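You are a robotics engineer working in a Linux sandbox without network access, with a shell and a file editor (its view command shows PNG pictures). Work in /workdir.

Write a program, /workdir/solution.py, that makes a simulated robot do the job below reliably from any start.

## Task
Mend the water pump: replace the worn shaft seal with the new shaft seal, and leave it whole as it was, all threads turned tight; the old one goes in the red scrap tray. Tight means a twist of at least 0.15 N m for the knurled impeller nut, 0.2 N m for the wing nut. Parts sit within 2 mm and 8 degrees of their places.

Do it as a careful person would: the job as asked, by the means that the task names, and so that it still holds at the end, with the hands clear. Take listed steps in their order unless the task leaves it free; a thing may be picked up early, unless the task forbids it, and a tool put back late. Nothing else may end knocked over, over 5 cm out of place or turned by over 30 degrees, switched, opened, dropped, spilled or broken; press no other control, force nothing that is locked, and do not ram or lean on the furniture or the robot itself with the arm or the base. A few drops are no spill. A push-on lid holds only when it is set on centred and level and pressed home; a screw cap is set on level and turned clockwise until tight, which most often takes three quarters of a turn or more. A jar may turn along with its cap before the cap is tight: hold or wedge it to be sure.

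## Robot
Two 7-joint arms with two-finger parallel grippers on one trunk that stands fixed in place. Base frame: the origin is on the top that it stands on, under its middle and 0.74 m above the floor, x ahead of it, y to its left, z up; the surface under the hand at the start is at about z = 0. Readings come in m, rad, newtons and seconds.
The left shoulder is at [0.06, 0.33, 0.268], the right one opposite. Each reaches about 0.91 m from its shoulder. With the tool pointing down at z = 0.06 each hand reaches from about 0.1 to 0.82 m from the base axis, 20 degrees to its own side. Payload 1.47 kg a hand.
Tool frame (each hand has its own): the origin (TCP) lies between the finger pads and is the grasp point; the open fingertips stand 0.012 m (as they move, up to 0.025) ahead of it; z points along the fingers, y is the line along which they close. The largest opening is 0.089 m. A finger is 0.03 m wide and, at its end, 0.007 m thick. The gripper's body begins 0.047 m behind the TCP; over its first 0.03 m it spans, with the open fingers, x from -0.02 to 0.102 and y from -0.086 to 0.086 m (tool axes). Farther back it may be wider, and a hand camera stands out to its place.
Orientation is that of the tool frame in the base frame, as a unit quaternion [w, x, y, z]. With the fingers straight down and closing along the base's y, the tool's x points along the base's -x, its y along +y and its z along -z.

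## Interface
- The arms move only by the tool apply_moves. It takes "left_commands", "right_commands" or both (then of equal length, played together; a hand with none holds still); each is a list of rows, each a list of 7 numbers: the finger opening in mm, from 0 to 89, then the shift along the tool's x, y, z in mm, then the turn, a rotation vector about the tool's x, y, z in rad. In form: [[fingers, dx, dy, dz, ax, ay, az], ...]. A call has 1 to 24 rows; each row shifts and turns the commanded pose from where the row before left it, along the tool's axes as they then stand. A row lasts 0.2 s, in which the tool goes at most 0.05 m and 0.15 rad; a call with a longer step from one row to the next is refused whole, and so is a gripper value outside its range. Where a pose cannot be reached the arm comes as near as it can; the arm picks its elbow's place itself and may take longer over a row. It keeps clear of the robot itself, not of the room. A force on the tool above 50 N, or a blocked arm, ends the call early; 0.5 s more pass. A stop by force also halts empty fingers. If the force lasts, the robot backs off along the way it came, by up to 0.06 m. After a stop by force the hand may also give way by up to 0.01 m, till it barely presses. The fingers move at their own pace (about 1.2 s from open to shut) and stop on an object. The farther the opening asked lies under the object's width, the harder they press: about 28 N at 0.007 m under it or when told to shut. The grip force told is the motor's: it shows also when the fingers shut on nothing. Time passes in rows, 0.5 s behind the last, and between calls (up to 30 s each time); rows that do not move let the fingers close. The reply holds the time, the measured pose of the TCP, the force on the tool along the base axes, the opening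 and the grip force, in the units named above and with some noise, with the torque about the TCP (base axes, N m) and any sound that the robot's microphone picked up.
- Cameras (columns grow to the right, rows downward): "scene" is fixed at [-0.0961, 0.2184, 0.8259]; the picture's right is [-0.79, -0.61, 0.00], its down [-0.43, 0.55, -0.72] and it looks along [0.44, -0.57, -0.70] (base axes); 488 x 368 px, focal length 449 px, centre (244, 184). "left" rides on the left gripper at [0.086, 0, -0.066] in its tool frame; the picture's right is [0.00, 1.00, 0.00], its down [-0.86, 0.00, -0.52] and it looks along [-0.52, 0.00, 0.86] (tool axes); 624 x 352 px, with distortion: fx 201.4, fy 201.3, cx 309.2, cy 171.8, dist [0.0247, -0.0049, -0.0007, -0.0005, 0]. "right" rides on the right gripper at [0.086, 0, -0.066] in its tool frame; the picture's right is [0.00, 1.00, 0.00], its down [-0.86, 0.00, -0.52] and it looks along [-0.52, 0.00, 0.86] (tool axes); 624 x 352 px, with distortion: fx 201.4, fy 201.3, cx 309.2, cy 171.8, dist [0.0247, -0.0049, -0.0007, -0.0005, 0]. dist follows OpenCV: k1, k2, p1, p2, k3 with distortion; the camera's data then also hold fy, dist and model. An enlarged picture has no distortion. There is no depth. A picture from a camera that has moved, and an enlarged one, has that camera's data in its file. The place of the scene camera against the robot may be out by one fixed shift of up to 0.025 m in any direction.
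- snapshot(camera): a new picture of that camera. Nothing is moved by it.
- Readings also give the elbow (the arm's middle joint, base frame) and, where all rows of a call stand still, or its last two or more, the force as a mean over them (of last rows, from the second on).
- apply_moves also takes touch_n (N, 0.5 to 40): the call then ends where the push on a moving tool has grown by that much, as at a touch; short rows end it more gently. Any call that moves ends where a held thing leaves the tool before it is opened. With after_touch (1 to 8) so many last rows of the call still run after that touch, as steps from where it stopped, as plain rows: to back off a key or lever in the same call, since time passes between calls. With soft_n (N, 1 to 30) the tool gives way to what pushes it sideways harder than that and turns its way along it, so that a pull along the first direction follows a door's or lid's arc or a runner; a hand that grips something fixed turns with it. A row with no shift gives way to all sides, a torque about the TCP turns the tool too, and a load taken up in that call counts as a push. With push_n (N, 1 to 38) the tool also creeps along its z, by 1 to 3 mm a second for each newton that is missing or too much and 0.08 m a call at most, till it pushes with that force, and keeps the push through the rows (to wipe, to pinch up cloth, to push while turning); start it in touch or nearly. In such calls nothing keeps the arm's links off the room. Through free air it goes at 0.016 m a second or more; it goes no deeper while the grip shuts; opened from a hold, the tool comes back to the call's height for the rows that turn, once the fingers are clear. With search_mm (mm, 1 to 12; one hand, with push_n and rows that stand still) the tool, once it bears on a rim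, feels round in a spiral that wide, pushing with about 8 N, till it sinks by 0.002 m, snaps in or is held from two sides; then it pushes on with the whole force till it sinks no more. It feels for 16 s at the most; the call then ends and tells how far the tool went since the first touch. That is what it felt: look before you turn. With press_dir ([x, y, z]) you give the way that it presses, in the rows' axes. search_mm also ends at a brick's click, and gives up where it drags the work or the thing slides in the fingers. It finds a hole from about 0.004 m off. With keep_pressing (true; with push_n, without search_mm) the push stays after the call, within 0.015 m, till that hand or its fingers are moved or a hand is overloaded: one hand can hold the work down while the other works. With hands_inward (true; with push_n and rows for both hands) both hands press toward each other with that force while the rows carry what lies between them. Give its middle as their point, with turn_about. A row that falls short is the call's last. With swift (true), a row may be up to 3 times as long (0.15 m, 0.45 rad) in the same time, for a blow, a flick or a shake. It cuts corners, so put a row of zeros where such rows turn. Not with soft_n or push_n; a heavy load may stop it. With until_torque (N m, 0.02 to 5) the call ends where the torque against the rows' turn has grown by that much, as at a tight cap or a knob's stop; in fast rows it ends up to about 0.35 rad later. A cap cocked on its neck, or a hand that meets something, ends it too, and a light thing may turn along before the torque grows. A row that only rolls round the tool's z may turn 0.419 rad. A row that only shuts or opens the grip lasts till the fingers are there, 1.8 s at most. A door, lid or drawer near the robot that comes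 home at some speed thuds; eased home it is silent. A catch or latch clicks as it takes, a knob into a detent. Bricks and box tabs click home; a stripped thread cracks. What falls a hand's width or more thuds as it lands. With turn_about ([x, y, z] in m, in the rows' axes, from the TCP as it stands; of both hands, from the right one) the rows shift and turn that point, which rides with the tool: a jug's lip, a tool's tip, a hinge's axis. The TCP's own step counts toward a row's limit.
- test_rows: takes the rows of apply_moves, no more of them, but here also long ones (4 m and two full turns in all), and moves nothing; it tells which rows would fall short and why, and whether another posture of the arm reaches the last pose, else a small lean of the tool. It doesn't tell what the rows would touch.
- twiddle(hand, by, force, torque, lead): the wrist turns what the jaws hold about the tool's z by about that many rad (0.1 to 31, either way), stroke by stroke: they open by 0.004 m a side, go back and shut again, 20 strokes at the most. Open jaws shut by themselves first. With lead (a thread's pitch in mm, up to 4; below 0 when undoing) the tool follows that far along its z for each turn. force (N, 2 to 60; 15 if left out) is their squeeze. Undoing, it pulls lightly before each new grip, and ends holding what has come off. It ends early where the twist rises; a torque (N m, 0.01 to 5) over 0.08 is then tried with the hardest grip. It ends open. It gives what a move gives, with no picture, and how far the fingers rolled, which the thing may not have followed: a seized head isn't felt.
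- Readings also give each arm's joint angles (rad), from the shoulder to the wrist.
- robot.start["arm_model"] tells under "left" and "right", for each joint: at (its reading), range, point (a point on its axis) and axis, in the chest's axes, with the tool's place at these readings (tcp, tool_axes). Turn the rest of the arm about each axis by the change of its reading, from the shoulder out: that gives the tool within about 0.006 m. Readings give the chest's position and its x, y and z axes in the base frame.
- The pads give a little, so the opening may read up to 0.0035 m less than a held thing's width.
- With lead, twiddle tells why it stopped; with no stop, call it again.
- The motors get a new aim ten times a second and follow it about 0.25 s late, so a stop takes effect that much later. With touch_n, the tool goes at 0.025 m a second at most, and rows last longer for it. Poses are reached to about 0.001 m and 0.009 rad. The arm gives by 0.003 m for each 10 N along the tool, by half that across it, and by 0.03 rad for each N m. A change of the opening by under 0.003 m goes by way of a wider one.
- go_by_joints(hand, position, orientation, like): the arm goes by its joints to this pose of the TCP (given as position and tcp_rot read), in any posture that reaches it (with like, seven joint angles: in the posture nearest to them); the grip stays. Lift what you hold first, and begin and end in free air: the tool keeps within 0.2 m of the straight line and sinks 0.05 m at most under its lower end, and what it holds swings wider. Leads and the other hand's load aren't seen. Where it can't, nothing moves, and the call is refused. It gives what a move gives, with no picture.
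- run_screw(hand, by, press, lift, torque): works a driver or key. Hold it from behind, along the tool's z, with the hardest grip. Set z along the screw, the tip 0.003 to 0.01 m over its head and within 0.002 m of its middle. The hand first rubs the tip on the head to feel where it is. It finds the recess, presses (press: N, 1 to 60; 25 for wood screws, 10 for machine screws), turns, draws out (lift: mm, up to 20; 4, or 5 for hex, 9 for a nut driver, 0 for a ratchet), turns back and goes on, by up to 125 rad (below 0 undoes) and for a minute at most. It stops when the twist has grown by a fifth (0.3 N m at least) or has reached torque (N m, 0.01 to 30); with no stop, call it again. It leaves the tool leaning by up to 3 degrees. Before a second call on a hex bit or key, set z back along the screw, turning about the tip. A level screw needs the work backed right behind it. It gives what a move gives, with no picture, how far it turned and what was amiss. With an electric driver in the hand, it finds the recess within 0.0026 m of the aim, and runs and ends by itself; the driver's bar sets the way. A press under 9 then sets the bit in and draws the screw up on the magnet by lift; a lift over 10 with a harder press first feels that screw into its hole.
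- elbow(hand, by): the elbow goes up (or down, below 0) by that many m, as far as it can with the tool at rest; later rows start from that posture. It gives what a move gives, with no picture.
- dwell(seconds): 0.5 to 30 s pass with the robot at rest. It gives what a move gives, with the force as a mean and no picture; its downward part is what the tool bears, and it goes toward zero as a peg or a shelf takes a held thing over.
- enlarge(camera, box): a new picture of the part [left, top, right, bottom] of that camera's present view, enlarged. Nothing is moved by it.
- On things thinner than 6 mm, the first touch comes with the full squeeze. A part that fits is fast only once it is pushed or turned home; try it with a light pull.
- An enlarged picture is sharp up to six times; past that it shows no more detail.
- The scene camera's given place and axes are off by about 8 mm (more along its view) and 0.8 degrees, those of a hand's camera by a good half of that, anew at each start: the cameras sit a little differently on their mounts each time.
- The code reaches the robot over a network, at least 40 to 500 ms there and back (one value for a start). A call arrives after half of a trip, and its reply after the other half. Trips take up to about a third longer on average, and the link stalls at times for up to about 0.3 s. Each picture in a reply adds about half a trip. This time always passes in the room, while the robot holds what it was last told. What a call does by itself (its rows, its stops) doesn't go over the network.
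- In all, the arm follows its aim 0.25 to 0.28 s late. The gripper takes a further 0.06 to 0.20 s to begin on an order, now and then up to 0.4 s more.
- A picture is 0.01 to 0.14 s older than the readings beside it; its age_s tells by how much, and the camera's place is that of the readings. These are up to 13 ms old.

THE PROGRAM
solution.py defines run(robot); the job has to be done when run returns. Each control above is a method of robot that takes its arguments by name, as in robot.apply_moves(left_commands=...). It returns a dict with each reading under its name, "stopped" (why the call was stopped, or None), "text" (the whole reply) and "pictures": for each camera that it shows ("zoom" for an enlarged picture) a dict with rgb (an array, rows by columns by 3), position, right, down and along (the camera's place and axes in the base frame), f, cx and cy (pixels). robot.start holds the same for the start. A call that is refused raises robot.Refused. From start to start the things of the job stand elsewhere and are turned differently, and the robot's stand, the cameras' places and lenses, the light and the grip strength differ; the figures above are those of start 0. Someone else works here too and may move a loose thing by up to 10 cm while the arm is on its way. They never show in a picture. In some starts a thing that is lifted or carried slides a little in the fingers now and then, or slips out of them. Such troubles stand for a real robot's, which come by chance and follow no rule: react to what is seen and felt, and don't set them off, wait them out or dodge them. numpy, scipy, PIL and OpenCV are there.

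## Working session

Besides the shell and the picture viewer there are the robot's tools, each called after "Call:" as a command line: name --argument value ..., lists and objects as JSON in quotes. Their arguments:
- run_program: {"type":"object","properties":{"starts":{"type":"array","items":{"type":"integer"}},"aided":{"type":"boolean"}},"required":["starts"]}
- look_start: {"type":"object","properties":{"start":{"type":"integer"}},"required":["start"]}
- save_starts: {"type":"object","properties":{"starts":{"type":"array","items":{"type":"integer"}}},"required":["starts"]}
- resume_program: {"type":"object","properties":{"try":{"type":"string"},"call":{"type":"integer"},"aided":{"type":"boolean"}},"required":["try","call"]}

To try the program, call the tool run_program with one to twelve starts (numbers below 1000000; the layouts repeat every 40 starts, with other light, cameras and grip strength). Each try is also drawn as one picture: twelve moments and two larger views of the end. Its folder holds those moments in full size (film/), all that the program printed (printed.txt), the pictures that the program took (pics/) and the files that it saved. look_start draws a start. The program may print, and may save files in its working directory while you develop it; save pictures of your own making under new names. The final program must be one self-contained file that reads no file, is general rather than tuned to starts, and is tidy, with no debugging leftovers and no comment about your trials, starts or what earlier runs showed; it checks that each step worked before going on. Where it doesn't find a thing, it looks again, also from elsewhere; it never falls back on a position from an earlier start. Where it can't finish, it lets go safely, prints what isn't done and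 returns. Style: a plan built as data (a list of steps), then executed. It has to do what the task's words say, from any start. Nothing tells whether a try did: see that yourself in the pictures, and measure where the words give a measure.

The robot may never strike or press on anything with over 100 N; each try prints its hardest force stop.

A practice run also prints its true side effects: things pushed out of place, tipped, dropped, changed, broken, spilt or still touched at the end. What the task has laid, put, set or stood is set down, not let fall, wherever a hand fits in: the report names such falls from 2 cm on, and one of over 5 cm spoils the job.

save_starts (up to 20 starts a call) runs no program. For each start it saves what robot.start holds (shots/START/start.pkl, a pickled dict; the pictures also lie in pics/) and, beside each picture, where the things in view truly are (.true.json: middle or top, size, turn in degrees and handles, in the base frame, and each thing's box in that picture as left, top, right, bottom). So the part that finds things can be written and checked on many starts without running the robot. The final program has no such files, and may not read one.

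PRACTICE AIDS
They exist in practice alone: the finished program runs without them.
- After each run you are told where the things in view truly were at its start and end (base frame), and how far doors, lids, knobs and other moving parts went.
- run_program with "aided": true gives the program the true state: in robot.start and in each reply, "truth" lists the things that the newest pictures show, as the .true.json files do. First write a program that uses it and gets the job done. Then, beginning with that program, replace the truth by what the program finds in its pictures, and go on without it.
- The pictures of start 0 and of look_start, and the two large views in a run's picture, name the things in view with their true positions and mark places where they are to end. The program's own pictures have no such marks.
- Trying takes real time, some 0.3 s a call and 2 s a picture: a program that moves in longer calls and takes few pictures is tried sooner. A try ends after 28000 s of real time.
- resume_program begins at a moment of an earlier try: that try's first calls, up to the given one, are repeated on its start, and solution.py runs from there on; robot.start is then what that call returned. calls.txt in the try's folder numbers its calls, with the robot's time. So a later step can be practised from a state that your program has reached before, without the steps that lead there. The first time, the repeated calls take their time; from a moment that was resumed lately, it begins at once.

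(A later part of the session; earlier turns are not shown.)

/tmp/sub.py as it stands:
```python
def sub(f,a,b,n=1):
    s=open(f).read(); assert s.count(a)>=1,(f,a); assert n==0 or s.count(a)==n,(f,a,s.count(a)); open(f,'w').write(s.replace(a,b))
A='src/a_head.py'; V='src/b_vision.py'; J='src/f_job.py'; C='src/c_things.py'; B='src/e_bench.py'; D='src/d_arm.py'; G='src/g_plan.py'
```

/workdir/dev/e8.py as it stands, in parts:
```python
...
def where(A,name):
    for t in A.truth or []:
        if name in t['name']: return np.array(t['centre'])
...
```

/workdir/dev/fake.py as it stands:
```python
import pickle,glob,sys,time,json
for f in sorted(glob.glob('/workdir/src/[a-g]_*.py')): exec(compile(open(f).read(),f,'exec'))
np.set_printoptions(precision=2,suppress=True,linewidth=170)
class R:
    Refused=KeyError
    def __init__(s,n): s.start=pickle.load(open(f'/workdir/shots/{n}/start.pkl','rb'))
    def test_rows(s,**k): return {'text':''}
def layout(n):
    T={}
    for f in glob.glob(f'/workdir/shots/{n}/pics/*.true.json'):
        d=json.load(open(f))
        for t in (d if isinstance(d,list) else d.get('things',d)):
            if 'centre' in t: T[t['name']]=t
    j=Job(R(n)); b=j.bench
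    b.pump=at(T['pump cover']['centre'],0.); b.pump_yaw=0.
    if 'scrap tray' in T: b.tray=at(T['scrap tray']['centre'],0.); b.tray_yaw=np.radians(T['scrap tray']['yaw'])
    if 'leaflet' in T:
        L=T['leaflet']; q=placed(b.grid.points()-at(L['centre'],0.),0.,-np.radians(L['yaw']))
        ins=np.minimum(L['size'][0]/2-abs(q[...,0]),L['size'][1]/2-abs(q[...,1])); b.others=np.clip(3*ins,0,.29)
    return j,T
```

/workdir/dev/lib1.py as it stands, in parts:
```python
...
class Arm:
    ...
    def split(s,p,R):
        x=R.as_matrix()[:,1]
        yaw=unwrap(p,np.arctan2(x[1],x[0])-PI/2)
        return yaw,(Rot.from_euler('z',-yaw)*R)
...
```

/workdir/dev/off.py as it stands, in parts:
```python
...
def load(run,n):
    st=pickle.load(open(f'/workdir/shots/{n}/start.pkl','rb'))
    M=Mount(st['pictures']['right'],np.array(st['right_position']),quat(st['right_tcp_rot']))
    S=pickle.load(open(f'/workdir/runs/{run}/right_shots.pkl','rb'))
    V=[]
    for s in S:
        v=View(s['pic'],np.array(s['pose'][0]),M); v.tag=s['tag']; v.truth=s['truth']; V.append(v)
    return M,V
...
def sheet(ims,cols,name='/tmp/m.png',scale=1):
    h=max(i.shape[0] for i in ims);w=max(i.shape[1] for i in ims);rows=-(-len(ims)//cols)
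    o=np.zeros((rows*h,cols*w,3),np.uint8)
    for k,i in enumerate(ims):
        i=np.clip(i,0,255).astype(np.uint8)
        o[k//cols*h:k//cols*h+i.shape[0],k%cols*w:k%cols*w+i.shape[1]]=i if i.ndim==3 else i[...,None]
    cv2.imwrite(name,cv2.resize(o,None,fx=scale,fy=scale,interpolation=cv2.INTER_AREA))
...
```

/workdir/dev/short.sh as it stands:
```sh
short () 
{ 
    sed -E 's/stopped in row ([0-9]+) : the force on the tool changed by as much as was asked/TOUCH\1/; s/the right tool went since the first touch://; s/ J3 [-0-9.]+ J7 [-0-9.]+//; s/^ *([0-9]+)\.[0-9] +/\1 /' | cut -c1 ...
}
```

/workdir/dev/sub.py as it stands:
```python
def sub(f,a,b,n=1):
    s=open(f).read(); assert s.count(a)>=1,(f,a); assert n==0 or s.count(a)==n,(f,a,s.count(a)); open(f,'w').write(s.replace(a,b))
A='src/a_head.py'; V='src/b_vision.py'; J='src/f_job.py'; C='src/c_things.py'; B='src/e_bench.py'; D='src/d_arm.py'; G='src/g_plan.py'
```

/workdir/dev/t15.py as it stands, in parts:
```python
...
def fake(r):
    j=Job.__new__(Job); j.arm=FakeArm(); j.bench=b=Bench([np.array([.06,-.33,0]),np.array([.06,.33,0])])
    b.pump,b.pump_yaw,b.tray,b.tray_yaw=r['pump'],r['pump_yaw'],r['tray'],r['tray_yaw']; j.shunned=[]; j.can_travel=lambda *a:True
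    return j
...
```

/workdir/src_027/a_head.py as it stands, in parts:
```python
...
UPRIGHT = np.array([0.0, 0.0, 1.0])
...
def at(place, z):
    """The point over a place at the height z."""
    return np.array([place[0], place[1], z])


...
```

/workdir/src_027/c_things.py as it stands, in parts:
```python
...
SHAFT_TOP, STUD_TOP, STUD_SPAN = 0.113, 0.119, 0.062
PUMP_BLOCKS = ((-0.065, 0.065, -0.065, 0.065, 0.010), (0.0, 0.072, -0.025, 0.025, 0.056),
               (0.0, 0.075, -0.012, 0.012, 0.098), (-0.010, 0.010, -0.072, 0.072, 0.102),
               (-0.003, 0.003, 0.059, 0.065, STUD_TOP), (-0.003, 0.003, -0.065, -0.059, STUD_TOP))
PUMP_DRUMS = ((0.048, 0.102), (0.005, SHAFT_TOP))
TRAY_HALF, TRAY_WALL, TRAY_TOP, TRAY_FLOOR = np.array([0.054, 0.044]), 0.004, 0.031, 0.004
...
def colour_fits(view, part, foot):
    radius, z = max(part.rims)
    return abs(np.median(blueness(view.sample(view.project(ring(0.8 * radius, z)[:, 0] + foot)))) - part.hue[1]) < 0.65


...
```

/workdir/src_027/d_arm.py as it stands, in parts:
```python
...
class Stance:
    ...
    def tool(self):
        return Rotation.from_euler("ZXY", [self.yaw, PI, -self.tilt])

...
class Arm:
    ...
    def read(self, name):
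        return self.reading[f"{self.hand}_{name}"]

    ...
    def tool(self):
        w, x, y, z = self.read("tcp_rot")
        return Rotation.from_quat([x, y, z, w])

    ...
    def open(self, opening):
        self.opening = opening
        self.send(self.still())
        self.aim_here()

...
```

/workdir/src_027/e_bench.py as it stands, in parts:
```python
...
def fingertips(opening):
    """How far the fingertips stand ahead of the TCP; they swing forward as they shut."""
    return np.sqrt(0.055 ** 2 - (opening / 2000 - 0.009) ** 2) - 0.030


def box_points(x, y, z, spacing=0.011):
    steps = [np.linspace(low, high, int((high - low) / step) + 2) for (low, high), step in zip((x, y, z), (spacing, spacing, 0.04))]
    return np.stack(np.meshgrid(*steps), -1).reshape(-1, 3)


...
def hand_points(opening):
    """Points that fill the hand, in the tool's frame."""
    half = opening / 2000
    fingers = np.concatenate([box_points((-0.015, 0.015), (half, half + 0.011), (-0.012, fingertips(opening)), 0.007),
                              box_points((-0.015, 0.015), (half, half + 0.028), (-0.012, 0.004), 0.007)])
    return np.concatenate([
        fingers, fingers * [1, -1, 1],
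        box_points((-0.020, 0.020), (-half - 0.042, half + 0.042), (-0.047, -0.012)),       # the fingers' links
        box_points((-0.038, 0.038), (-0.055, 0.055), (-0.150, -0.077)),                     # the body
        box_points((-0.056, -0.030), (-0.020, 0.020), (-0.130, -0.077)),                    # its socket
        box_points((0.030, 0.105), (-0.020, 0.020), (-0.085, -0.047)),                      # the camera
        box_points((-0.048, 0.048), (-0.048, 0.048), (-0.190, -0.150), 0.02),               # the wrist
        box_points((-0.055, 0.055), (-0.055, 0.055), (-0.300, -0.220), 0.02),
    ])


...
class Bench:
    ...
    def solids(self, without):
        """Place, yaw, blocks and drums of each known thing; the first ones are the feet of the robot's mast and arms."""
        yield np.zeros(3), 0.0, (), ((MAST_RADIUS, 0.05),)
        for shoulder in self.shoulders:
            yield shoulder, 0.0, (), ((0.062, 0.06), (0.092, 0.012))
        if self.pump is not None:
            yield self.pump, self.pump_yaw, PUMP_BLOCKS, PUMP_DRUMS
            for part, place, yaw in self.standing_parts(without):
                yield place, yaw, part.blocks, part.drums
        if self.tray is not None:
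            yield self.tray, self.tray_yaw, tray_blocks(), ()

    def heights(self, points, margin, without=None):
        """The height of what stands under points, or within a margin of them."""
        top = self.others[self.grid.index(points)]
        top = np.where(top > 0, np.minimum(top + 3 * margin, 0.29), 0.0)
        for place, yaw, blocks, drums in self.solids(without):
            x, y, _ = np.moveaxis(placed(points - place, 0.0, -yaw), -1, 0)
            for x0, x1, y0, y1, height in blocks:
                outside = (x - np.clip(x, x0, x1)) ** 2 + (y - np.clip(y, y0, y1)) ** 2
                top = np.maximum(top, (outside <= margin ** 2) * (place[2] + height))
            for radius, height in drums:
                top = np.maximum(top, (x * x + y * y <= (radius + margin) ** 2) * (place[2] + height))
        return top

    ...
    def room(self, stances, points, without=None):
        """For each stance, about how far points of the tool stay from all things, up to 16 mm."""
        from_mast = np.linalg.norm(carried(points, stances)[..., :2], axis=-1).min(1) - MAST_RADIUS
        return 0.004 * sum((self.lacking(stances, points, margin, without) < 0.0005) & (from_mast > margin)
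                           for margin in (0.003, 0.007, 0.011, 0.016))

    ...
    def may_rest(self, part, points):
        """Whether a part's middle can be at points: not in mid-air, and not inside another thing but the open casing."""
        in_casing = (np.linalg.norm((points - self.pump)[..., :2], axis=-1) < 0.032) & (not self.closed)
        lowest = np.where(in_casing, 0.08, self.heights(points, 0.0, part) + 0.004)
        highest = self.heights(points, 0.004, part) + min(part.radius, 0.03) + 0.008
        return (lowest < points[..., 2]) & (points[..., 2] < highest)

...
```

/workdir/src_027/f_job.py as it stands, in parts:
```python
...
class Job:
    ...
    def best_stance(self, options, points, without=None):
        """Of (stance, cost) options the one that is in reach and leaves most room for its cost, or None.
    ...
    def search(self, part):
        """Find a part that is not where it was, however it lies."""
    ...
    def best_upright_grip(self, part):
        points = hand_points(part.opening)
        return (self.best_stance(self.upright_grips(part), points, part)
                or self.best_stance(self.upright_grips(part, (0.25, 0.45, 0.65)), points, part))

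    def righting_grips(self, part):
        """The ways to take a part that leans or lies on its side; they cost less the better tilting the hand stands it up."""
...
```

View /workdir/runs/028_start158/film.png

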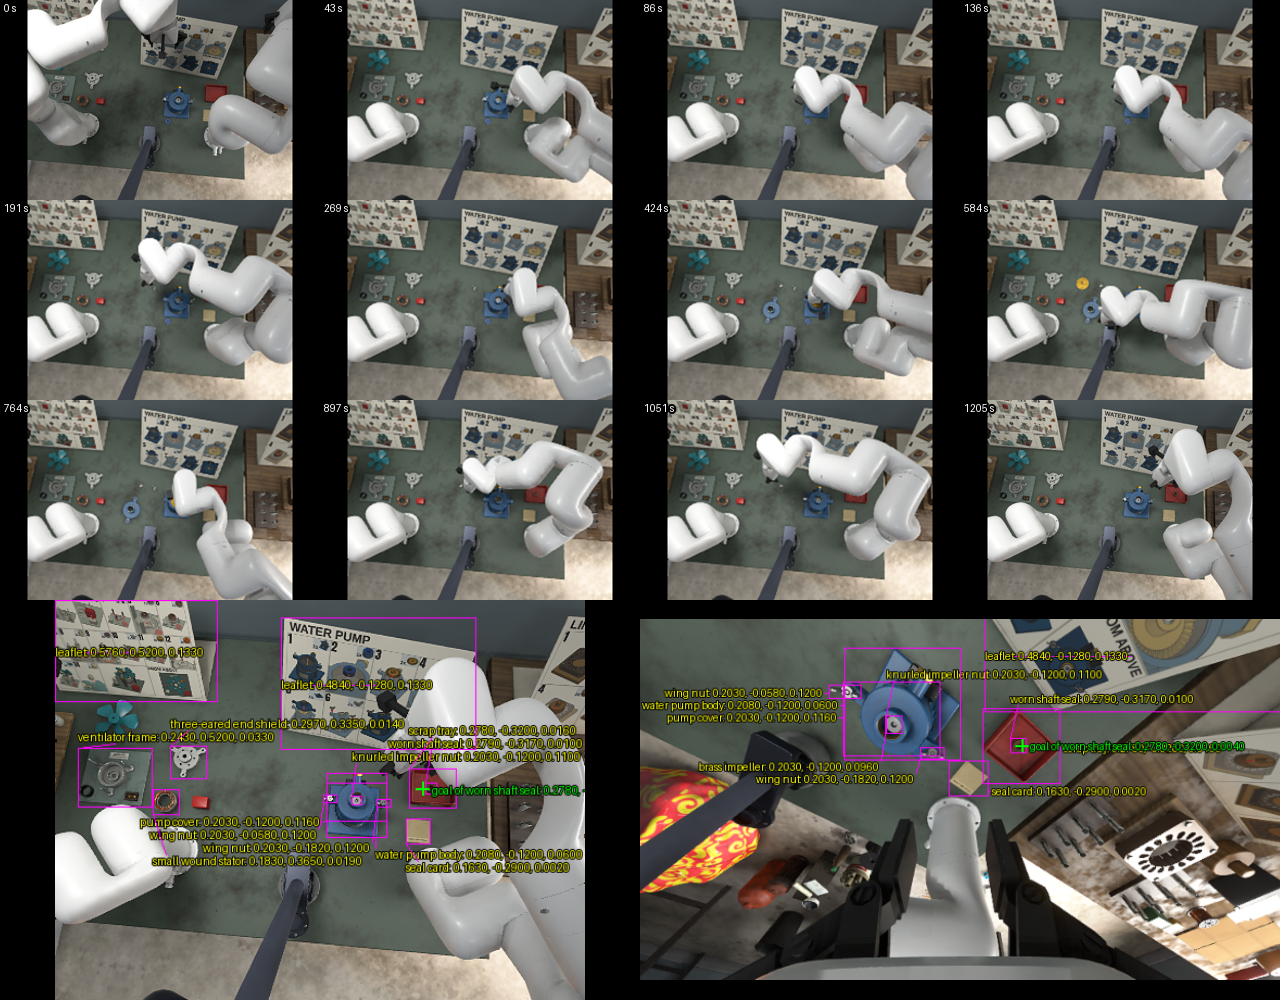

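```bash
cd /workdir
ls runs/028_start158; ls runs/028_start158/pics | wc -l; tail -5 runs/028_start158/calls.txt | cut -c1-200
```

```text
calls.txt
film
film.png
pics
printed.txt
solution.py
118
552 1198.9 s apply_moves
553 1200.2 s apply_moves
554 1200.7 s enlarge
555 1201.5 s test_rows
556 1204.6 s apply_moves
```

```bash
cd /workdir; . dev/short.sh; echo == 17; awk 'NR>848' runs/027_start17/log.txt | grep -E "TROUBLE|< search|< hold|> (park|set_down|let_go|lay_in|lift )|force|< find_pump" | short 150 | head -24; echo == 27; sed -n 1626,1646p runs/027_start27/log.txt | grep -v "#" | short 200; echo == 13;  sed -n 215,247p runs/027_start13/log.txt | grep -v "#" | short 200
```

```text
== 17
1099 < search fallen [266.0, -196.5, 89.2] axis [-394.3, 918.8, 17.8] rise 0.000
1099 !! TROUBLE there is no room to take the worn seal
1311 < search fallen [345.7, -331.3, 11.6] axis [-916.1, -140.8, 375.3] rise 0.000
1340 < hold [-0.5, -0.0, 22.5] gap 2.7
1340 > lift worn seal 0.045
1343 > lay_in_tray worn seal
1343 > park worn seal
1343 > set_down S([184.1, -35.7, 24.9] y81 t-0) table
1353 #505 apply 3 touch=3 p [184.3, -35.9, 48.1] y81 l0.3 F [-0.5, 0.6, -1.2] T -0.01 w2.7 g21 TOUCH2
1353 > let_go table [184.3, -36.4, 0.0]
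1508 < search fallen [262.3, -180.0, 88.3] axis [526.6, -849.2, 40.2] rise 0.000
1508 !! TROUBLE there is no room to take the worn seal
1539 < search fallen [262.2, -179.2, 89.7] axis [511.5, -858.8, -27.7] rise 0.000
1539 !! TROUBLE there is no room to take the worn seal
== 27
1736 > pick_out worn seal View [232.9, -131.7, 0.0] 0.130
1736 < spot worn seal near [233.7, -163.7, 0.0] True [233.8, -163.6, 0.0] yaw 8.3 TRUE [234.0, -163.0, 6.0] foot 0 yaw -128.0 tilt 180 tint -0.50 match [0.85 0.95] pic 249
1736 < pick_out True
1736 < search table [233.8, -163.6, 0.0] axis [0.0, 0.0, 1000.0] rise 0.000
1736 > pick_up worn seal
1736 < best_stance S([234.4, -164.1, 34.3] y-42 t13)
1736 > travel S([234.4, -164.1, 79.3] y-42 t13)
1747 < spot worn seal near [233.8, -163.6, 0.0] False [233.8, -163.6, 0.0] yaw 8.3 TRUE [234.0, -163.0, 6.0] foot 0 yaw -128.0 tilt 180  pic 250
1747 > search worn seal
1747 > travel S([219.4, -177.5, 270.0] y44 t0)
1753 > pick_out_on_pump worn seal
1753 < spot worn seal near [203.1, -70.3, 76.0] False [233.8, -163.6, 0.0] yaw 8.3   pic 252
1753 < pick_out_on_pump False
1753 > pick_out worn seal View [233.8, -163.6, 0.0] 0.130
1753 < spot worn seal near [233.8, -163.6, 0.0] True [233.7, -163.5, 0.0] yaw 8.3 TRUE [234.0, -163.0, 6.0] foot 0 yaw -128.0 tilt 180 tint -0.51 match [0.88 0.94] pic 253
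1753 < pick_out True
1753 < search table [233.7, -163.5, 0.0] axis [0.0, 0.0, 1000.0] rise 0.000
== 13
325 > pick_out_on_pump second wing nut
325 < spot second wing nut near [253.0, -182.2, 116.0] False [286.4, -106.4, 0.0] yaw 23.9 TRUE [276.0, -135.0, 120.0] foot 110 yaw -9.0 tilt 0 tint 0.66 match [0.42 0.68] pic 20
325 < spot second wing nut near [253.0, -182.2, 110.0] True [254.1, -181.9, 110.0] yaw 44.5 TRUE [276.0, -135.0, 120.0] foot 110 yaw -9.0 tilt 0 tint 0.64 match [0.44 0.67] pic 21
325 < pick_out_on_pump True
325 < search loose [254.1, -181.9, 110.0] axis [0.0, 0.0, 1000.0] rise 0.000
325 > lift_off second wing nut
325 > grip_on_pump second wing nut 1.571
325 > see_on_pump second wing nut 1.571 0.003
325 > travel S([253.0, -182.2, 177.5] y-53 t0)
329 < spot second wing nut near [253.0, -182.2, 110.0] False [254.1, -181.9, 110.0] yaw 44.5 TRUE [276.0, -135.0, 120.0] foot 110 yaw -9.0 tilt 0  pic 22
329 > find_pump_again
329 > travel S([239.4, -135.0, 270.0] y47 t0)
334 > travel S([252.9, -120.2, 200.0] y119 t0)
338 > travel S([252.9, -120.2, 200.0] y-24 t0)
344 < find_pump_again True
344 > travel S([253.0, -181.9, 177.5] y-7 t0)
346 < spot second wing nut near [253.0, -181.9, 110.0] False [253.0, -182.2, 110.0] yaw 44.5 TRUE [276.0, -135.0, 120.0] foot 110 yaw -9.0 tilt 0  pic 26
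346 < see_on_pump False
346 < grip_on_pump False
346 > search second wing nut
346 > travel S([237.1, -194.1, 270.0] y38 t0)
350 > pick_out_on_pump second wing nut
350 < spot second wing nut near [253.0, -181.9, 116.0] True [255.3, -180.8, 116.0] yaw 63.3 TRUE [276.0, -135.0, 120.0] foot 110 yaw -9.0 tilt 0 tint 0.59 match [0.34 0.73] pic 28
350 < spot second wing nut near [253.0, -181.9, 110.0] True [253.5, -182.0, 110.0] yaw 60.4 TRUE [276.0, -135.0, 120.0] foot 110 yaw -9.0 tilt 0 tint 0.57 match [0.38 0.7 ] pic 29
350 < pick_out_on_pump True
350 < search loose [253.5, -182.0, 110.0] axis [0.0, 0.0, 1000.0] rise 0.000
```

```bash
cd /workdir; cat > /tmp/a.py <<'E'
exec(open('/workdir/dev/off.py').read())
def one(run,k):
    d=pickle.load(open(f'/workdir/runs/{run}/v{k:03d}.pkl','rb')); return cv2.resize(np.asarray(d['pic']['rgb'])[...,::-1],(624,352))
sheet([one(*a) for a in [('027_start27',249),('027_start27',250),('027_start13',21),('027_start13',28),('027_start30',32),('027_start4',63),('027_start17',86),('027_start39',39)]],2)
E
python3 /tmp/a.py; sed -n '/> park worn seal/,$p' runs/027_start17/log.txt | head -30 | cut -c1-160 | grep -v test
```

```text
1343.5    > park worn seal
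1343.5     < best_stance S([184.1, -35.7, 24.9] y81 t-0)
1343.5     > set_down S([184.1, -35.7, 24.9] y81 t-0) table
1343.5      > travel S([184.1, -35.7, 44.9] y81 t-0)
1344.9         #501 apply 2  p [340.0, -333.5, 152.7] y-81 l0.3 F [0.0, 0.4, -1.2] T 0.01 w2.7 g20 J3 0.2 J7 1.3 
1349.5         #502 apply 20  p [183.2, -36.2, 155.6] y81 l0.2 F [0.2, 0.0, 0.4] T -0.02 w2.7 g21 J3 0.4 J7 -0.4 
1351.2         #503 apply 5  p [185.2, -35.7, 48.9] y81 l0.8 F [-0.4, -0.5, 4.3] T 0.0 w2.7 g22 J3 0.4 J7 -0.3 
1352.0        #504 apply 1  p [185.1, -35.3, 48.6] y81 l0.4 F [-1.2, -5.1, 15.1] T 0.03 w2.7 g21 J3 0.4 J7 -0.3 
1353.0        #505 apply 3 touch=3 p [184.3, -35.9, 48.1] y81 l0.3 F [-0.5, 0.6, -1.2] T -0.01 w2.7 g21 J3 0.4 J7 -0.3 stopped in row 2 : the force on the tool 
1353.0      > let_go table [184.3, -36.4, 0.0]
1354.5         #506 apply 1  p [183.6, -36.9, 48.8] y81 l0.6 F [0.9, -0.4, 0.1] T 0.0 w34.6 g0 J3 0.4 J7 -0.3 
1355.9         #507 apply 4  p [182.6, -36.3, 93.8] y81 l0.6 F [-0.1, -0.4, -0.2] T -0.01 w34.6 g0 J3 0.4 J7 -0.4 
1355.9      < spot worn seal near [184.3, -36.4, 0.0] False [184.3, -36.4, 0.0] yaw 261.6   pic 149
1355.9   > search worn seal
1355.9     > travel S([176.5, -54.9, 270.0] y67 t0)
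1358.4        #509 apply 7  p [175.4, -54.8, 269.7] y67 l0.3 F [0.1, 0.4, -0.1] T 0.0 w34.6 g0 J3 0.3 J7 -0.2 
1358.4    > pick_out_on_pump worn seal
1358.4    < pick_out_on_pump False
1358.4    > pick_out worn seal View [184.3, -36.4, 0.0] 0.130
1358.4    < pick_out False
1358.4     > travel S([165.3, -30.0, 270.0] y-15 t0)
1361.8        #511 apply 12  p [164.5, -29.3, 269.2] y-15 l0.2 F [0.2, -0.3, -0.4] T -0.01 w34.6 g0 J3 0.6 J7 1.1 
1361.8    > pick_out_on_pump worn seal
1361.8    < pick_out_on_pump False
1361.8    > pick_out worn seal View [184.3, -36.4, 0.0] 0.130
1361.8    < pick_out False
1361.8     > travel S([202.1, -45.5, 270.0] y149 t0)
1367.3        #513 apply 22  p [200.9, -45.5, 269.7] y150 l0.3 F [-0.5, -0.5, -0.5] T 0.03 w34.6 g0 J3 0.1 J7 -1.5 
1367.3    > pick_out_on_pump worn seal
1367.3    < pick_out_on_pump False
```

View /tmp/m.png

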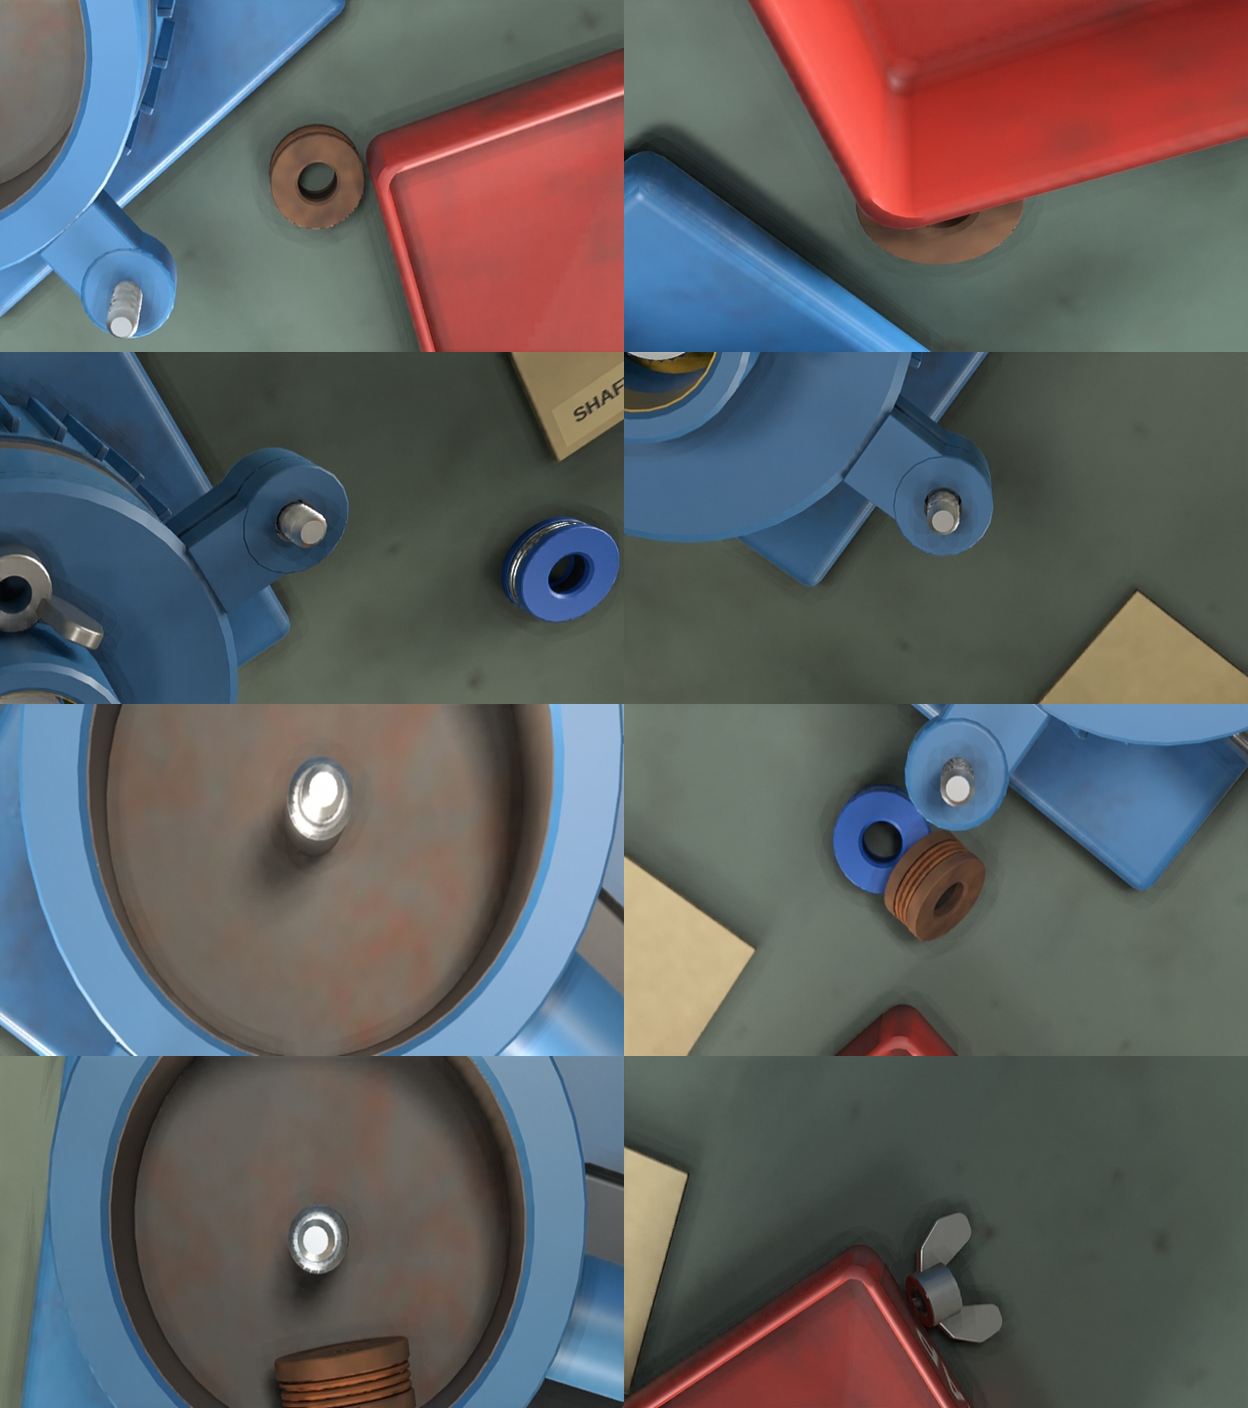

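```bash
cd /workdir
cat > dev/stats.py <<'E'
import re,glob,sys,collections,numpy as np
S=collections.defaultdict(list); P=collections.defaultdict(list); inj=collections.Counter(); bad=collections.Counter()
for f in sorted(glob.glob('runs/02[4-9]_start*/log.txt')+glob.glob('runs/0[3-9]*_start*/log.txt')):
    name=None
    for l in open(f):
        m=re.search(r'< spot (.*) near \[.*?\] True (\[.*?\]) yaw \S+ TRUE (\[.*?\]) foot \S+ yaw \S+ tilt (\S+) tint (\S+) match \[(.*?)\]',l)
        if m:
            a,b=eval(m[2]),eval(m[3]); ok=np.hypot(a[0]-b[0],a[1]-b[1])<4 and (int(m[4])<15 or int(m[4])>165)
            e=[float(x) for x in m[6].split()]
            S[(m[1].replace('first ','').replace('second ',''),bool(ok))].append([float(m[5]),e[0],np.mean(e)])
        m=re.search(r'> search (.*)',l)
        if m: name=m[1].replace('first ','').replace('second ','')
        m=re.search(r"poses \[\('(\S+)', '(\[.*?\])', (\d+)\).* TRUE (\[.*?\])",l)
        if m: P[(name,bool(np.linalg.norm(np.subtract(eval(m[2]),eval(m[4])))<10))].append(float(m[1]))
np.set_printoptions(precision=2,suppress=True,linewidth=200)
for k in sorted(S): a=np.array(S[k]); print(k,len(a),'tint',np.percentile(a[:,0],[0,2,98,100]),'rim0',np.percentile(a[:,1],[0,2,50,100]),'mean',np.percentile(a[:,2],[0,2,50,100]))
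for k in sorted(P): print(k,len(P[k]),np.percentile(P[k],[0,10,25,50,75,90,100]))
E
python3 dev/stats.py; grep -h INJECT runs/027*/log.txt | awk '{print $3,$4}' | sed -E 's/ (on|off)$//' | sort | uniq -c
```

```text
('cover', True) 115 tint [0.44 0.45 0.76 0.78] rim0 [0.86 0.87 0.94 0.98] mean [0.7  0.73 0.81 0.9 ]
('impeller', False) 6 tint [-0.53 -0.53 -0.49 -0.49] rim0 [0.27 0.27 0.29 0.42] mean [0.48 0.48 0.52 0.54]
('impeller', True) 111 tint [-1.34 -1.32 -0.94 -0.85] rim0 [0.51 0.52 0.7  0.94] mean [0.54 0.55 0.76 0.94]
('knurled nut', True) 133 tint [-0.13 -0.08  0.07  0.14] rim0 [0.85 0.89 0.96 0.99] mean [0.81 0.83 0.95 0.99]
('new seal', True) 128 tint [0.45 0.5  1.18 1.25] rim0 [0.53 0.71 0.94 0.97] mean [0.55 0.58 0.94 0.97]
('wing nut', False) 76 tint [-0.15 -0.09  0.61  0.64] rim0 [0.21 0.26 0.39 0.47] mean [0.45 0.46 0.54 0.59]
('wing nut', True) 257 tint [-0.19 -0.17  0.04  0.09] rim0 [0.27 0.32 0.78 0.89] mean [0.52 0.57 0.8  0.93]
('worn seal', False) 4 tint [-0.63 -0.63 -0.61 -0.61] rim0 [0.55 0.55 0.58 0.63] mean [0.45 0.46 0.48 0.51]
('worn seal', True) 84 tint [-0.77 -0.73 -0.47 -0.44] rim0 [0.58 0.59 0.83 0.91] mean [0.51 0.51 0.88 0.95]
('cover', False) 169 [0.15 0.23 0.25 0.28 0.32 0.38 0.48]
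('cover', True) 21 [0.25 0.26 0.32 0.36 0.43 0.44 0.49]
('impeller', False) 17 [0.11 0.12 0.16 0.18 0.18 0.21 0.23]
('impeller', True) 16 [0.33 0.38 0.44 0.51 0.59 0.65 0.67]
('knurled nut', False) 2 [0.52 0.52 0.53 0.53 0.54 0.54 0.54]
('knurled nut', True) 7 [0.56 0.58 0.59 0.61 0.62 0.67 0.72]
('wing nut', False) 32 [0.2  0.25 0.3  0.33 0.35 0.38 0.63]
('wing nut', True) 17 [0.31 0.41 0.49 0.57 0.6  0.63 0.72]
('worn seal', False) 9 [0.17 0.17 0.18 0.19 0.2  0.37 0.39]
('worn seal', True) 10 [0.31 0.36 0.42 0.61 0.67 0.69 0.74]
      6 cover
      3 first wing
      3 impeller
      2 knurled nut
      4 second wing
      5 worn seal
```

```bash
cd /workdir; . dev/short.sh; sed -n 223,240p runs/027_start39/log.txt | cut -c1-230; cat dev/t22.py | head -40; grep -h "< measure\|< tray" runs/027_start{30,4,39,13,17}/log.txt | grep -v "measure_pump" | cut -c1-100
```

```text
 308.6   < search fallen [258.5, -212.9, 16.3] axis [650.3, 667.8, -362.2] rise 0.000
 308.6   > pick_up_fallen second wing nut
 308.6    < best_stance S([270.8, -200.3, 35.5] y46 t-12)
 308.6    > travel S([270.8, -200.3, 80.5] y46 t-12)
 338.2       #139 apply 13  p [272.6, -201.4, 264.9] y46 l12.2 F [-1.1, -0.1, 0.6] T -0.02 w43.0 g0 J3 0.0 J7 -0.4 
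 340.6       #140 apply 7  p [272.4, -199.7, 76.7] y46 l12.1 F [-0.4, -0.1, 0.4] T 0.0 w43.0 g0 J3 0.2 J7 -0.5 
 340.6    > close_on second wing nut S([270.8, -200.3, 35.5] y46 t-12)
 341.6       #141 apply 2  p [272.9, -200.0, 70.8] y46 l12.2 F [0.2, 0.3, 0.1] T 0.01 w43.0 g0 J3 0.3 J7 -0.6 right hand out of reach, approached as far as the arm can: row 1 (row 1: the arm would meet the robot's body; short by 0
 342.6       #142 apply 1  p [271.1, -200.9, 82.0] y46 l12.0 F [-0.2, 1.0, 0.5] T 0.04 w43.0 g0 J3 0.3 J7 -0.6 
 342.6     !! TROUBLE a pose is out of reach
 342.6  > recover
 343.6     #143 apply 1  p [270.8, -201.0, 81.6] y46 l11.8 F [-1.1, -0.3, 0.0] T -0.01 w43.0 g0 J3 0.3 J7 -0.6 
 345.0     #144 apply 1  p [270.8, -201.0, 81.6] y46 l11.8 F [0.6, 0.3, -0.3] T 0.04 w52.7 g0 J3 0.3 J7 -0.6 
 346.6     #145 apply 4  p [271.8, -199.7, 125.5] y46 l11.9 F [-0.4, 0.3, 0.2] T 0.03 w52.7 g0 J3 0.3 J7 -0.5 
 346.6  > follow second wing nut dict
 346.6   > search second wing nut
 346.6     > travel S([241.3, -223.1, 270.0] y31 t0)
 348.9        #146 apply 6  p [239.2, -225.5, 267.2] y31 l0.1 F [0.1, 0.4, 0.9] T -0.03 w52.7 g0 J3 0.3 J7 -0.3 
exec(open('/workdir/dev/fake.py').read())
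for n in range(40):
    j,T=layout(n); b=j.bench
    if 'new shaft seal' not in T: print(n,'unseen'); continue
    p=b.parts['new seal']; p.state='table'; p.place=at(T['new shaft seal']['centre'],0.)
    for k in ('cover','first wing nut','second wing nut','knurled nut','impeller','worn seal'): b.parts[k].state='lost'
    t0=time.time(); s=j.best_upright_grip(p); t0=time.time()-t0
    rel=np.round((p.place-b.pump)[:2]*1e3)
    if s is None: print(n,rel,'NONE'); continue
    room=b.room([s],hand_points(p.opening),p)[0]
    if room<.012 or s.tilt or apart(s.place,p.place)>.001: print(n,rel,'tilt %.0f off %.0f room %.0f'%(np.degrees(s.tilt),1e3*apart(s.place,p.place),room*1e3),"z %.1f twist %.0f %.1fs"%(s.place[2]*1e3,np.degrees(j.arm.facing(s.place)-s.yaw),t0))
  31.1   < measure True [203.0, -70.0, 0.0] 0.18 [-0.6, 0.3, 4.6, -3.5, 2.9, 3.6]
  44.6  < tray [279.8, -272.9, 0.0] 90
  34.5   < measure True [203.0, -70.0, 0.0] 0.13 [1.1, 2.0, -3.0, -0.9, 4.7, -8.5]
  50.8  < tray [265.7, -262.4, 0.0] 78
  36.4   < measure True [203.0, -70.3, 0.0] 0.13 [-0.7, 0.2, -1.5, 1.9, 5.8, -3.8]
  53.4  < tray [256.1, -273.6, 0.0] 144
  37.6   < measure True [252.9, -120.2, 0.0] 0.06 [-1.4, -0.7, -0.5, 0.0, -5.1, 1.5]
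  55.1  < tray [226.5, -381.9, 0.0] 167
  30.1   < measure True [253.1, -169.8, 0.0] -0.20 [2.1, -0.5, 0.6, 12.2, -8.4, 1.6]
  44.0  < tray [300.4, -358.2, 0.0] 101
```

```bash
cd /workdir; cat > /tmp/a.py <<'E'
exec(open('/workdir/dev/off.py').read())
def one(run,k):
    d=pickle.load(open(f'/workdir/runs/{run}/v{k:03d}.pkl','rb')); return cv2.resize(np.asarray(d['pic']['rgb'])[...,::-1],(624,352))
import re
def near(run,ks): 
    out=[]
    for k in ks:
        d=pickle.load(open(f'/workdir/runs/{run}/v{k:03d}.pkl','rb')); print(run,k,d['pic']['f'],d['tcp'])
near('027_start0',range(109,115)); near('027_start6',range(101,106)); near('027_start35',range(106,112))
E
python3 /tmp/a.py
```

```text
027_start0 109 387.9 [0.13 0.15 0.27]
027_start0 110 1120.9 [0.13 0.15 0.27]
027_start0 111 389.8 [0.11 0.17 0.27]
027_start0 112 921.9 [0.11 0.17 0.27]
027_start0 113 389.9 [0.15 0.17 0.27]
027_start0 114 1040.2 [0.15 0.17 0.27]
027_start6 101 914.2 [ 0.4  -0.14  0.27]
027_start6 102 374.2 [ 0.41 -0.18  0.27]
027_start6 103 941.4 [ 0.41 -0.18  0.27]
027_start6 104 372.3 [0.49 0.   0.27]
027_start6 105 374.2 [0.49 0.03 0.27]
027_start35 106 370.1 [ 0.23 -0.04  0.27]
027_start35 107 811.5 [ 0.23 -0.04  0.27]
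027_start35 108 372.0 [ 0.22 -0.01  0.27]
027_start35 109 611.3 [ 0.22 -0.01  0.27]
027_start35 110 372.0 [ 0.25 -0.03  0.27]
027_start35 111 811.5 [ 0.25 -0.03  0.27]
```

```bash
cd /workdir; cat > /tmp/a.py <<'E'
exec(open('/workdir/dev/off.py').read())
def one(run,k):
    d=pickle.load(open(f'/workdir/runs/{run}/v{k:03d}.pkl','rb')); return cv2.resize(np.asarray(d['pic']['rgb'])[...,::-1],(624,352))
sheet([one(*a) for a in [('027_start0',109),('027_start0',111),('027_start6',102),('027_start6',104),('027_start35',106),('027_start35',110)]],2)
E
python3 /tmp/a.py
```

```text
(no output)
```

View /tmp/m.png

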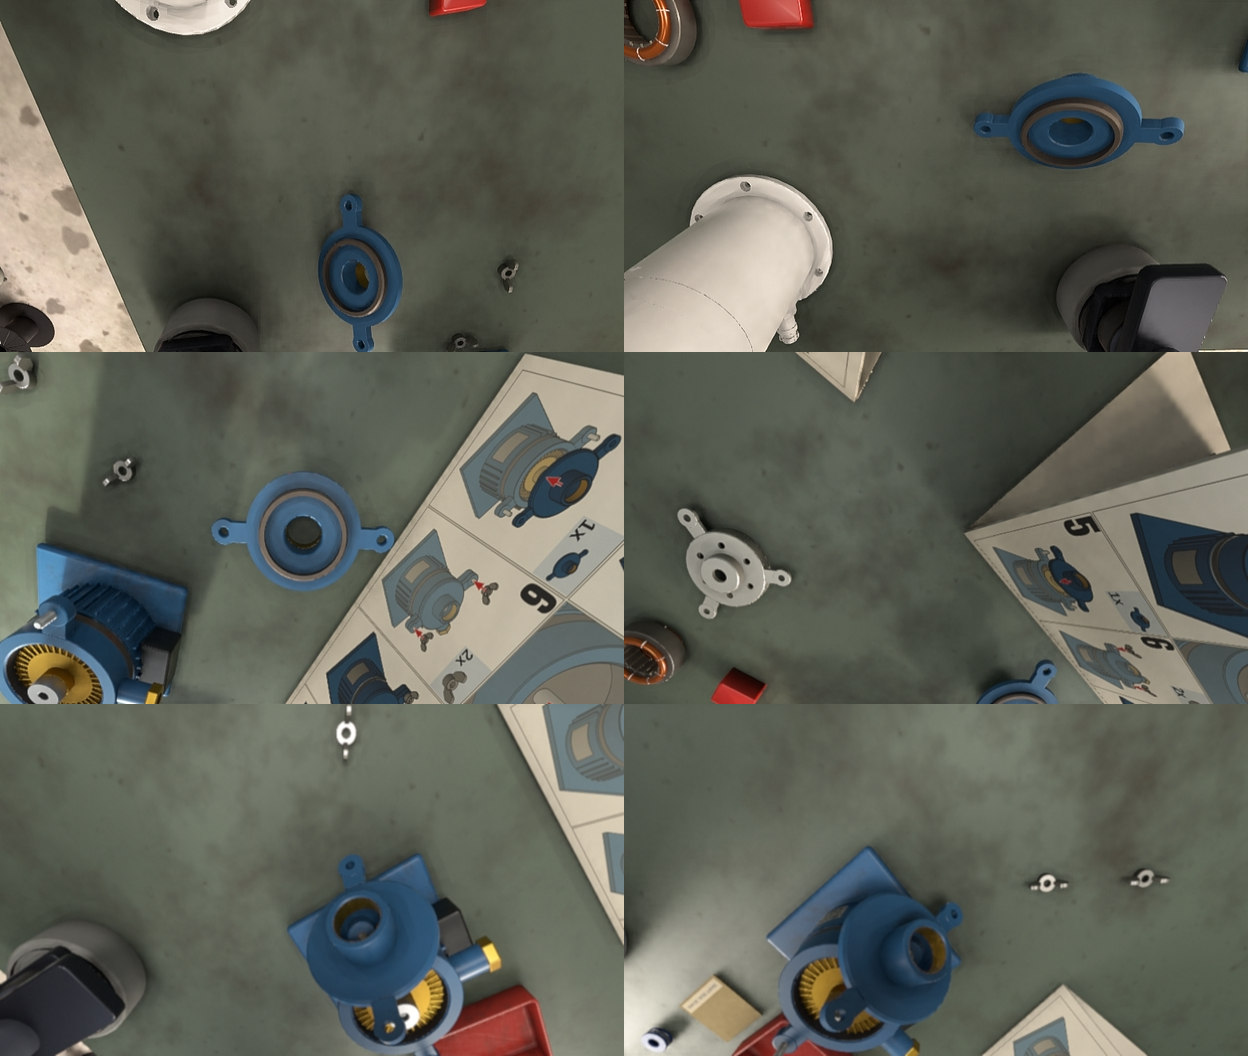

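```bash
cd /workdir
cat > /tmp/e.py <<'E'
exec(open('dev/sub.py').read())
sub(C,'''PUMP_BLOCKS = ((-0.065, 0.065, -0.065, 0.065, 0.010), (0.0, 0.072, -0.025, 0.025, 0.056),
               (0.0, 0.075, -0.012, 0.012, 0.098), (-0.010, 0.010, -0.072, 0.072, 0.102),
               (-0.003, 0.003, 0.059, 0.065, STUD_TOP), (-0.003, 0.003, -0.065, -0.059, STUD_TOP))
PUMP_DRUMS = ((0.048, 0.102), (0.005, SHAFT_TOP))''','''PUMP_BLOCKS = ((-0.065, 0.065, -0.065, 0.065, 0.012), (0.0, 0.072, -0.025, 0.025, 0.056), (0.04, 0.075, -0.012, 0.012, 0.098),
               (-0.010, 0.010, 0.04, 0.072, 0.102), (-0.003, 0.003, 0.059, 0.065, STUD_TOP),
               (-0.010, 0.010, -0.072, -0.04, 0.102), (-0.003, 0.003, -0.065, -0.059, STUD_TOP))
PUMP_DRUMS = ((0.048, 0.076), (0.005, SHAFT_TOP))
CASING_WALL = 0.035, 0.046, 0.102       # its inner and outer radius, and its height''')
sub(C,"- part.hue[1]) < 0.65","- part.hue[1]) < 0.35 + 0.2 * abs(part.hue[1])")
sub(B,'''        for place, yaw, blocks, drums in self.solids(without):
''','''        if self.pump is not None:
            (inner, outer, height), radius = CASING_WALL, np.linalg.norm((points - self.pump)[..., :2], axis=-1)
            top = np.maximum(top, ((inner - margin <= radius) & (radius <= outer + margin)) * height)
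        for place, yaw, blocks, drums in self.solids(without):
''')
sub(B,'''not in mid-air, and not inside another thing but the open casing."""
        in_casing = (np.linalg.norm((points - self.pump)[..., :2], axis=-1) < 0.032) & (not self.closed)
        lowest = np.where(in_casing, 0.08, self.heights(points, 0.0, part) + 0.004)
''','''not in mid-air, and not inside another thing."""
        lowest = self.heights(points, 0.0, part) + 0.004
''')
sub(B,'''    fingers = np.concatenate([box_points((-0.015, 0.015), (half, half + 0.011), (-0.012, fingertips(opening)), 0.007),
                              box_points((-0.015, 0.015), (half, half + 0.028), (-0.012, 0.004), 0.007)])
''','''    fingers = np.concatenate([box_points((-0.015, 0.015), (half, half + thickness), (-0.012, fingertips(opening) - back), 0.008)
                              for thickness, back in ((0.0075, 0.0), (0.011, 0.010), (0.028, 0.021))])
''')
sub(B,"for margin in (0.003, 0.007, 0.011, 0.016))","for margin in (0.003, 0.007, 0.011, 0.016))")
E
python3 /tmp/e.py
cat > dev/t40.py <<'E'
exec(open('/workdir/dev/fake.py').read())
def mk(n,pump,tray,ty,closed,new=None):
    j,T=layout(n); b=j.bench; b.pump=at(np.array(pump)/1e3,0.); b.tray=at(np.array(tray)/1e3,0.); b.tray_yaw=np.radians(ty)
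    for p in b.parts.values():
        if not closed or 'wing' in p.name: p.state='lost'
    if new: p=b.parts['new seal']; p.state='table'; p.place=at(np.array(new)/1e3,0.)
    return j
def lay(j,name,mid,axis,yaw=0.):
    p=j.bench.parts[name]; a=np.array(axis,float); a/=np.linalg.norm(a); p.axis=UPRIGHT if a[2]>.99 else a; p.place=np.array(mid)/1e3-a*p.height/2; p.yaw=np.radians(yaw); p.state='lost'; return p
CASES=[(30,(203,-70),(280,-273),90,0,None,'worn seal',(238,-129,18),(0,0,1)),
 (4,(203,-70),(266,-262),78,0,(199,-160),'worn seal',(221,-165,13.5),(854,35,519)),
 (39,(253,-120),(226,-382),167,1,None,'second wing nut',(264,-209,7),(634,662,-398)),
 (39,(203,-70),(256,-274),144,1,None,'second wing nut',(264,-209,7),(634,662,-398)),
 (13,(253,-120),(226,-382),167,1,None,'second wing nut',(276,-135,120),(0,0,1),-9),
 (17,(253,-170),(300,-358),101,0,None,'worn seal',(264,-191,89),(-404,914,0)),
 (17,(253,-170),(300,-358),101,0,None,'worn seal',(264,-187,82),(0,0,1)),]
def show(j,p,s):
    return 'NONE' if s is None else 'yaw %.0f tilt %.0f'%(np.degrees(s.yaw),np.degrees(s.tilt))+str(np.round(s.tool.inv().apply(p.place+p.axis*p.height/2-s.place)*1e3))
if __name__=='__main__':
  for c in CASES:
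    j=mk(*c[:6]); p=lay(j,*c[6:]); t0=time.time()
    s=j.best_upright_grip(p) if p.axis is UPRIGHT else j.best_stance(j.righting_grips(p),hand_points(p.opening))
    print(c[0],p.name,show(j,p,s),'%.0fs'%(time.time()-t0))
E
python3 dev/t40.py; grep -h "new seal" runs/027_start4/log.txt | grep "spot" | head -2 | cut -c1-150
```

```text
30 worn seal NONE 3s
4 worn seal yaw -58 tilt 26[ 5. -0. 22.] 0s
39 second wing nut yaw -74 tilt 32[11.  3. 20.] 1s
39 second wing nut NONE 1s
13 second wing nut NONE 0s
17 worn seal NONE 1s
17 worn seal NONE 3s
  40.8    < spot new seal near [203.0, -166.1, 0.0] True [204.8, -165.2, 0.0] yaw 0.0 TRUE [205.0, -165.0, 6.0] foot 0 yaw 145.0 tilt 0 tint 1.14 matc
```

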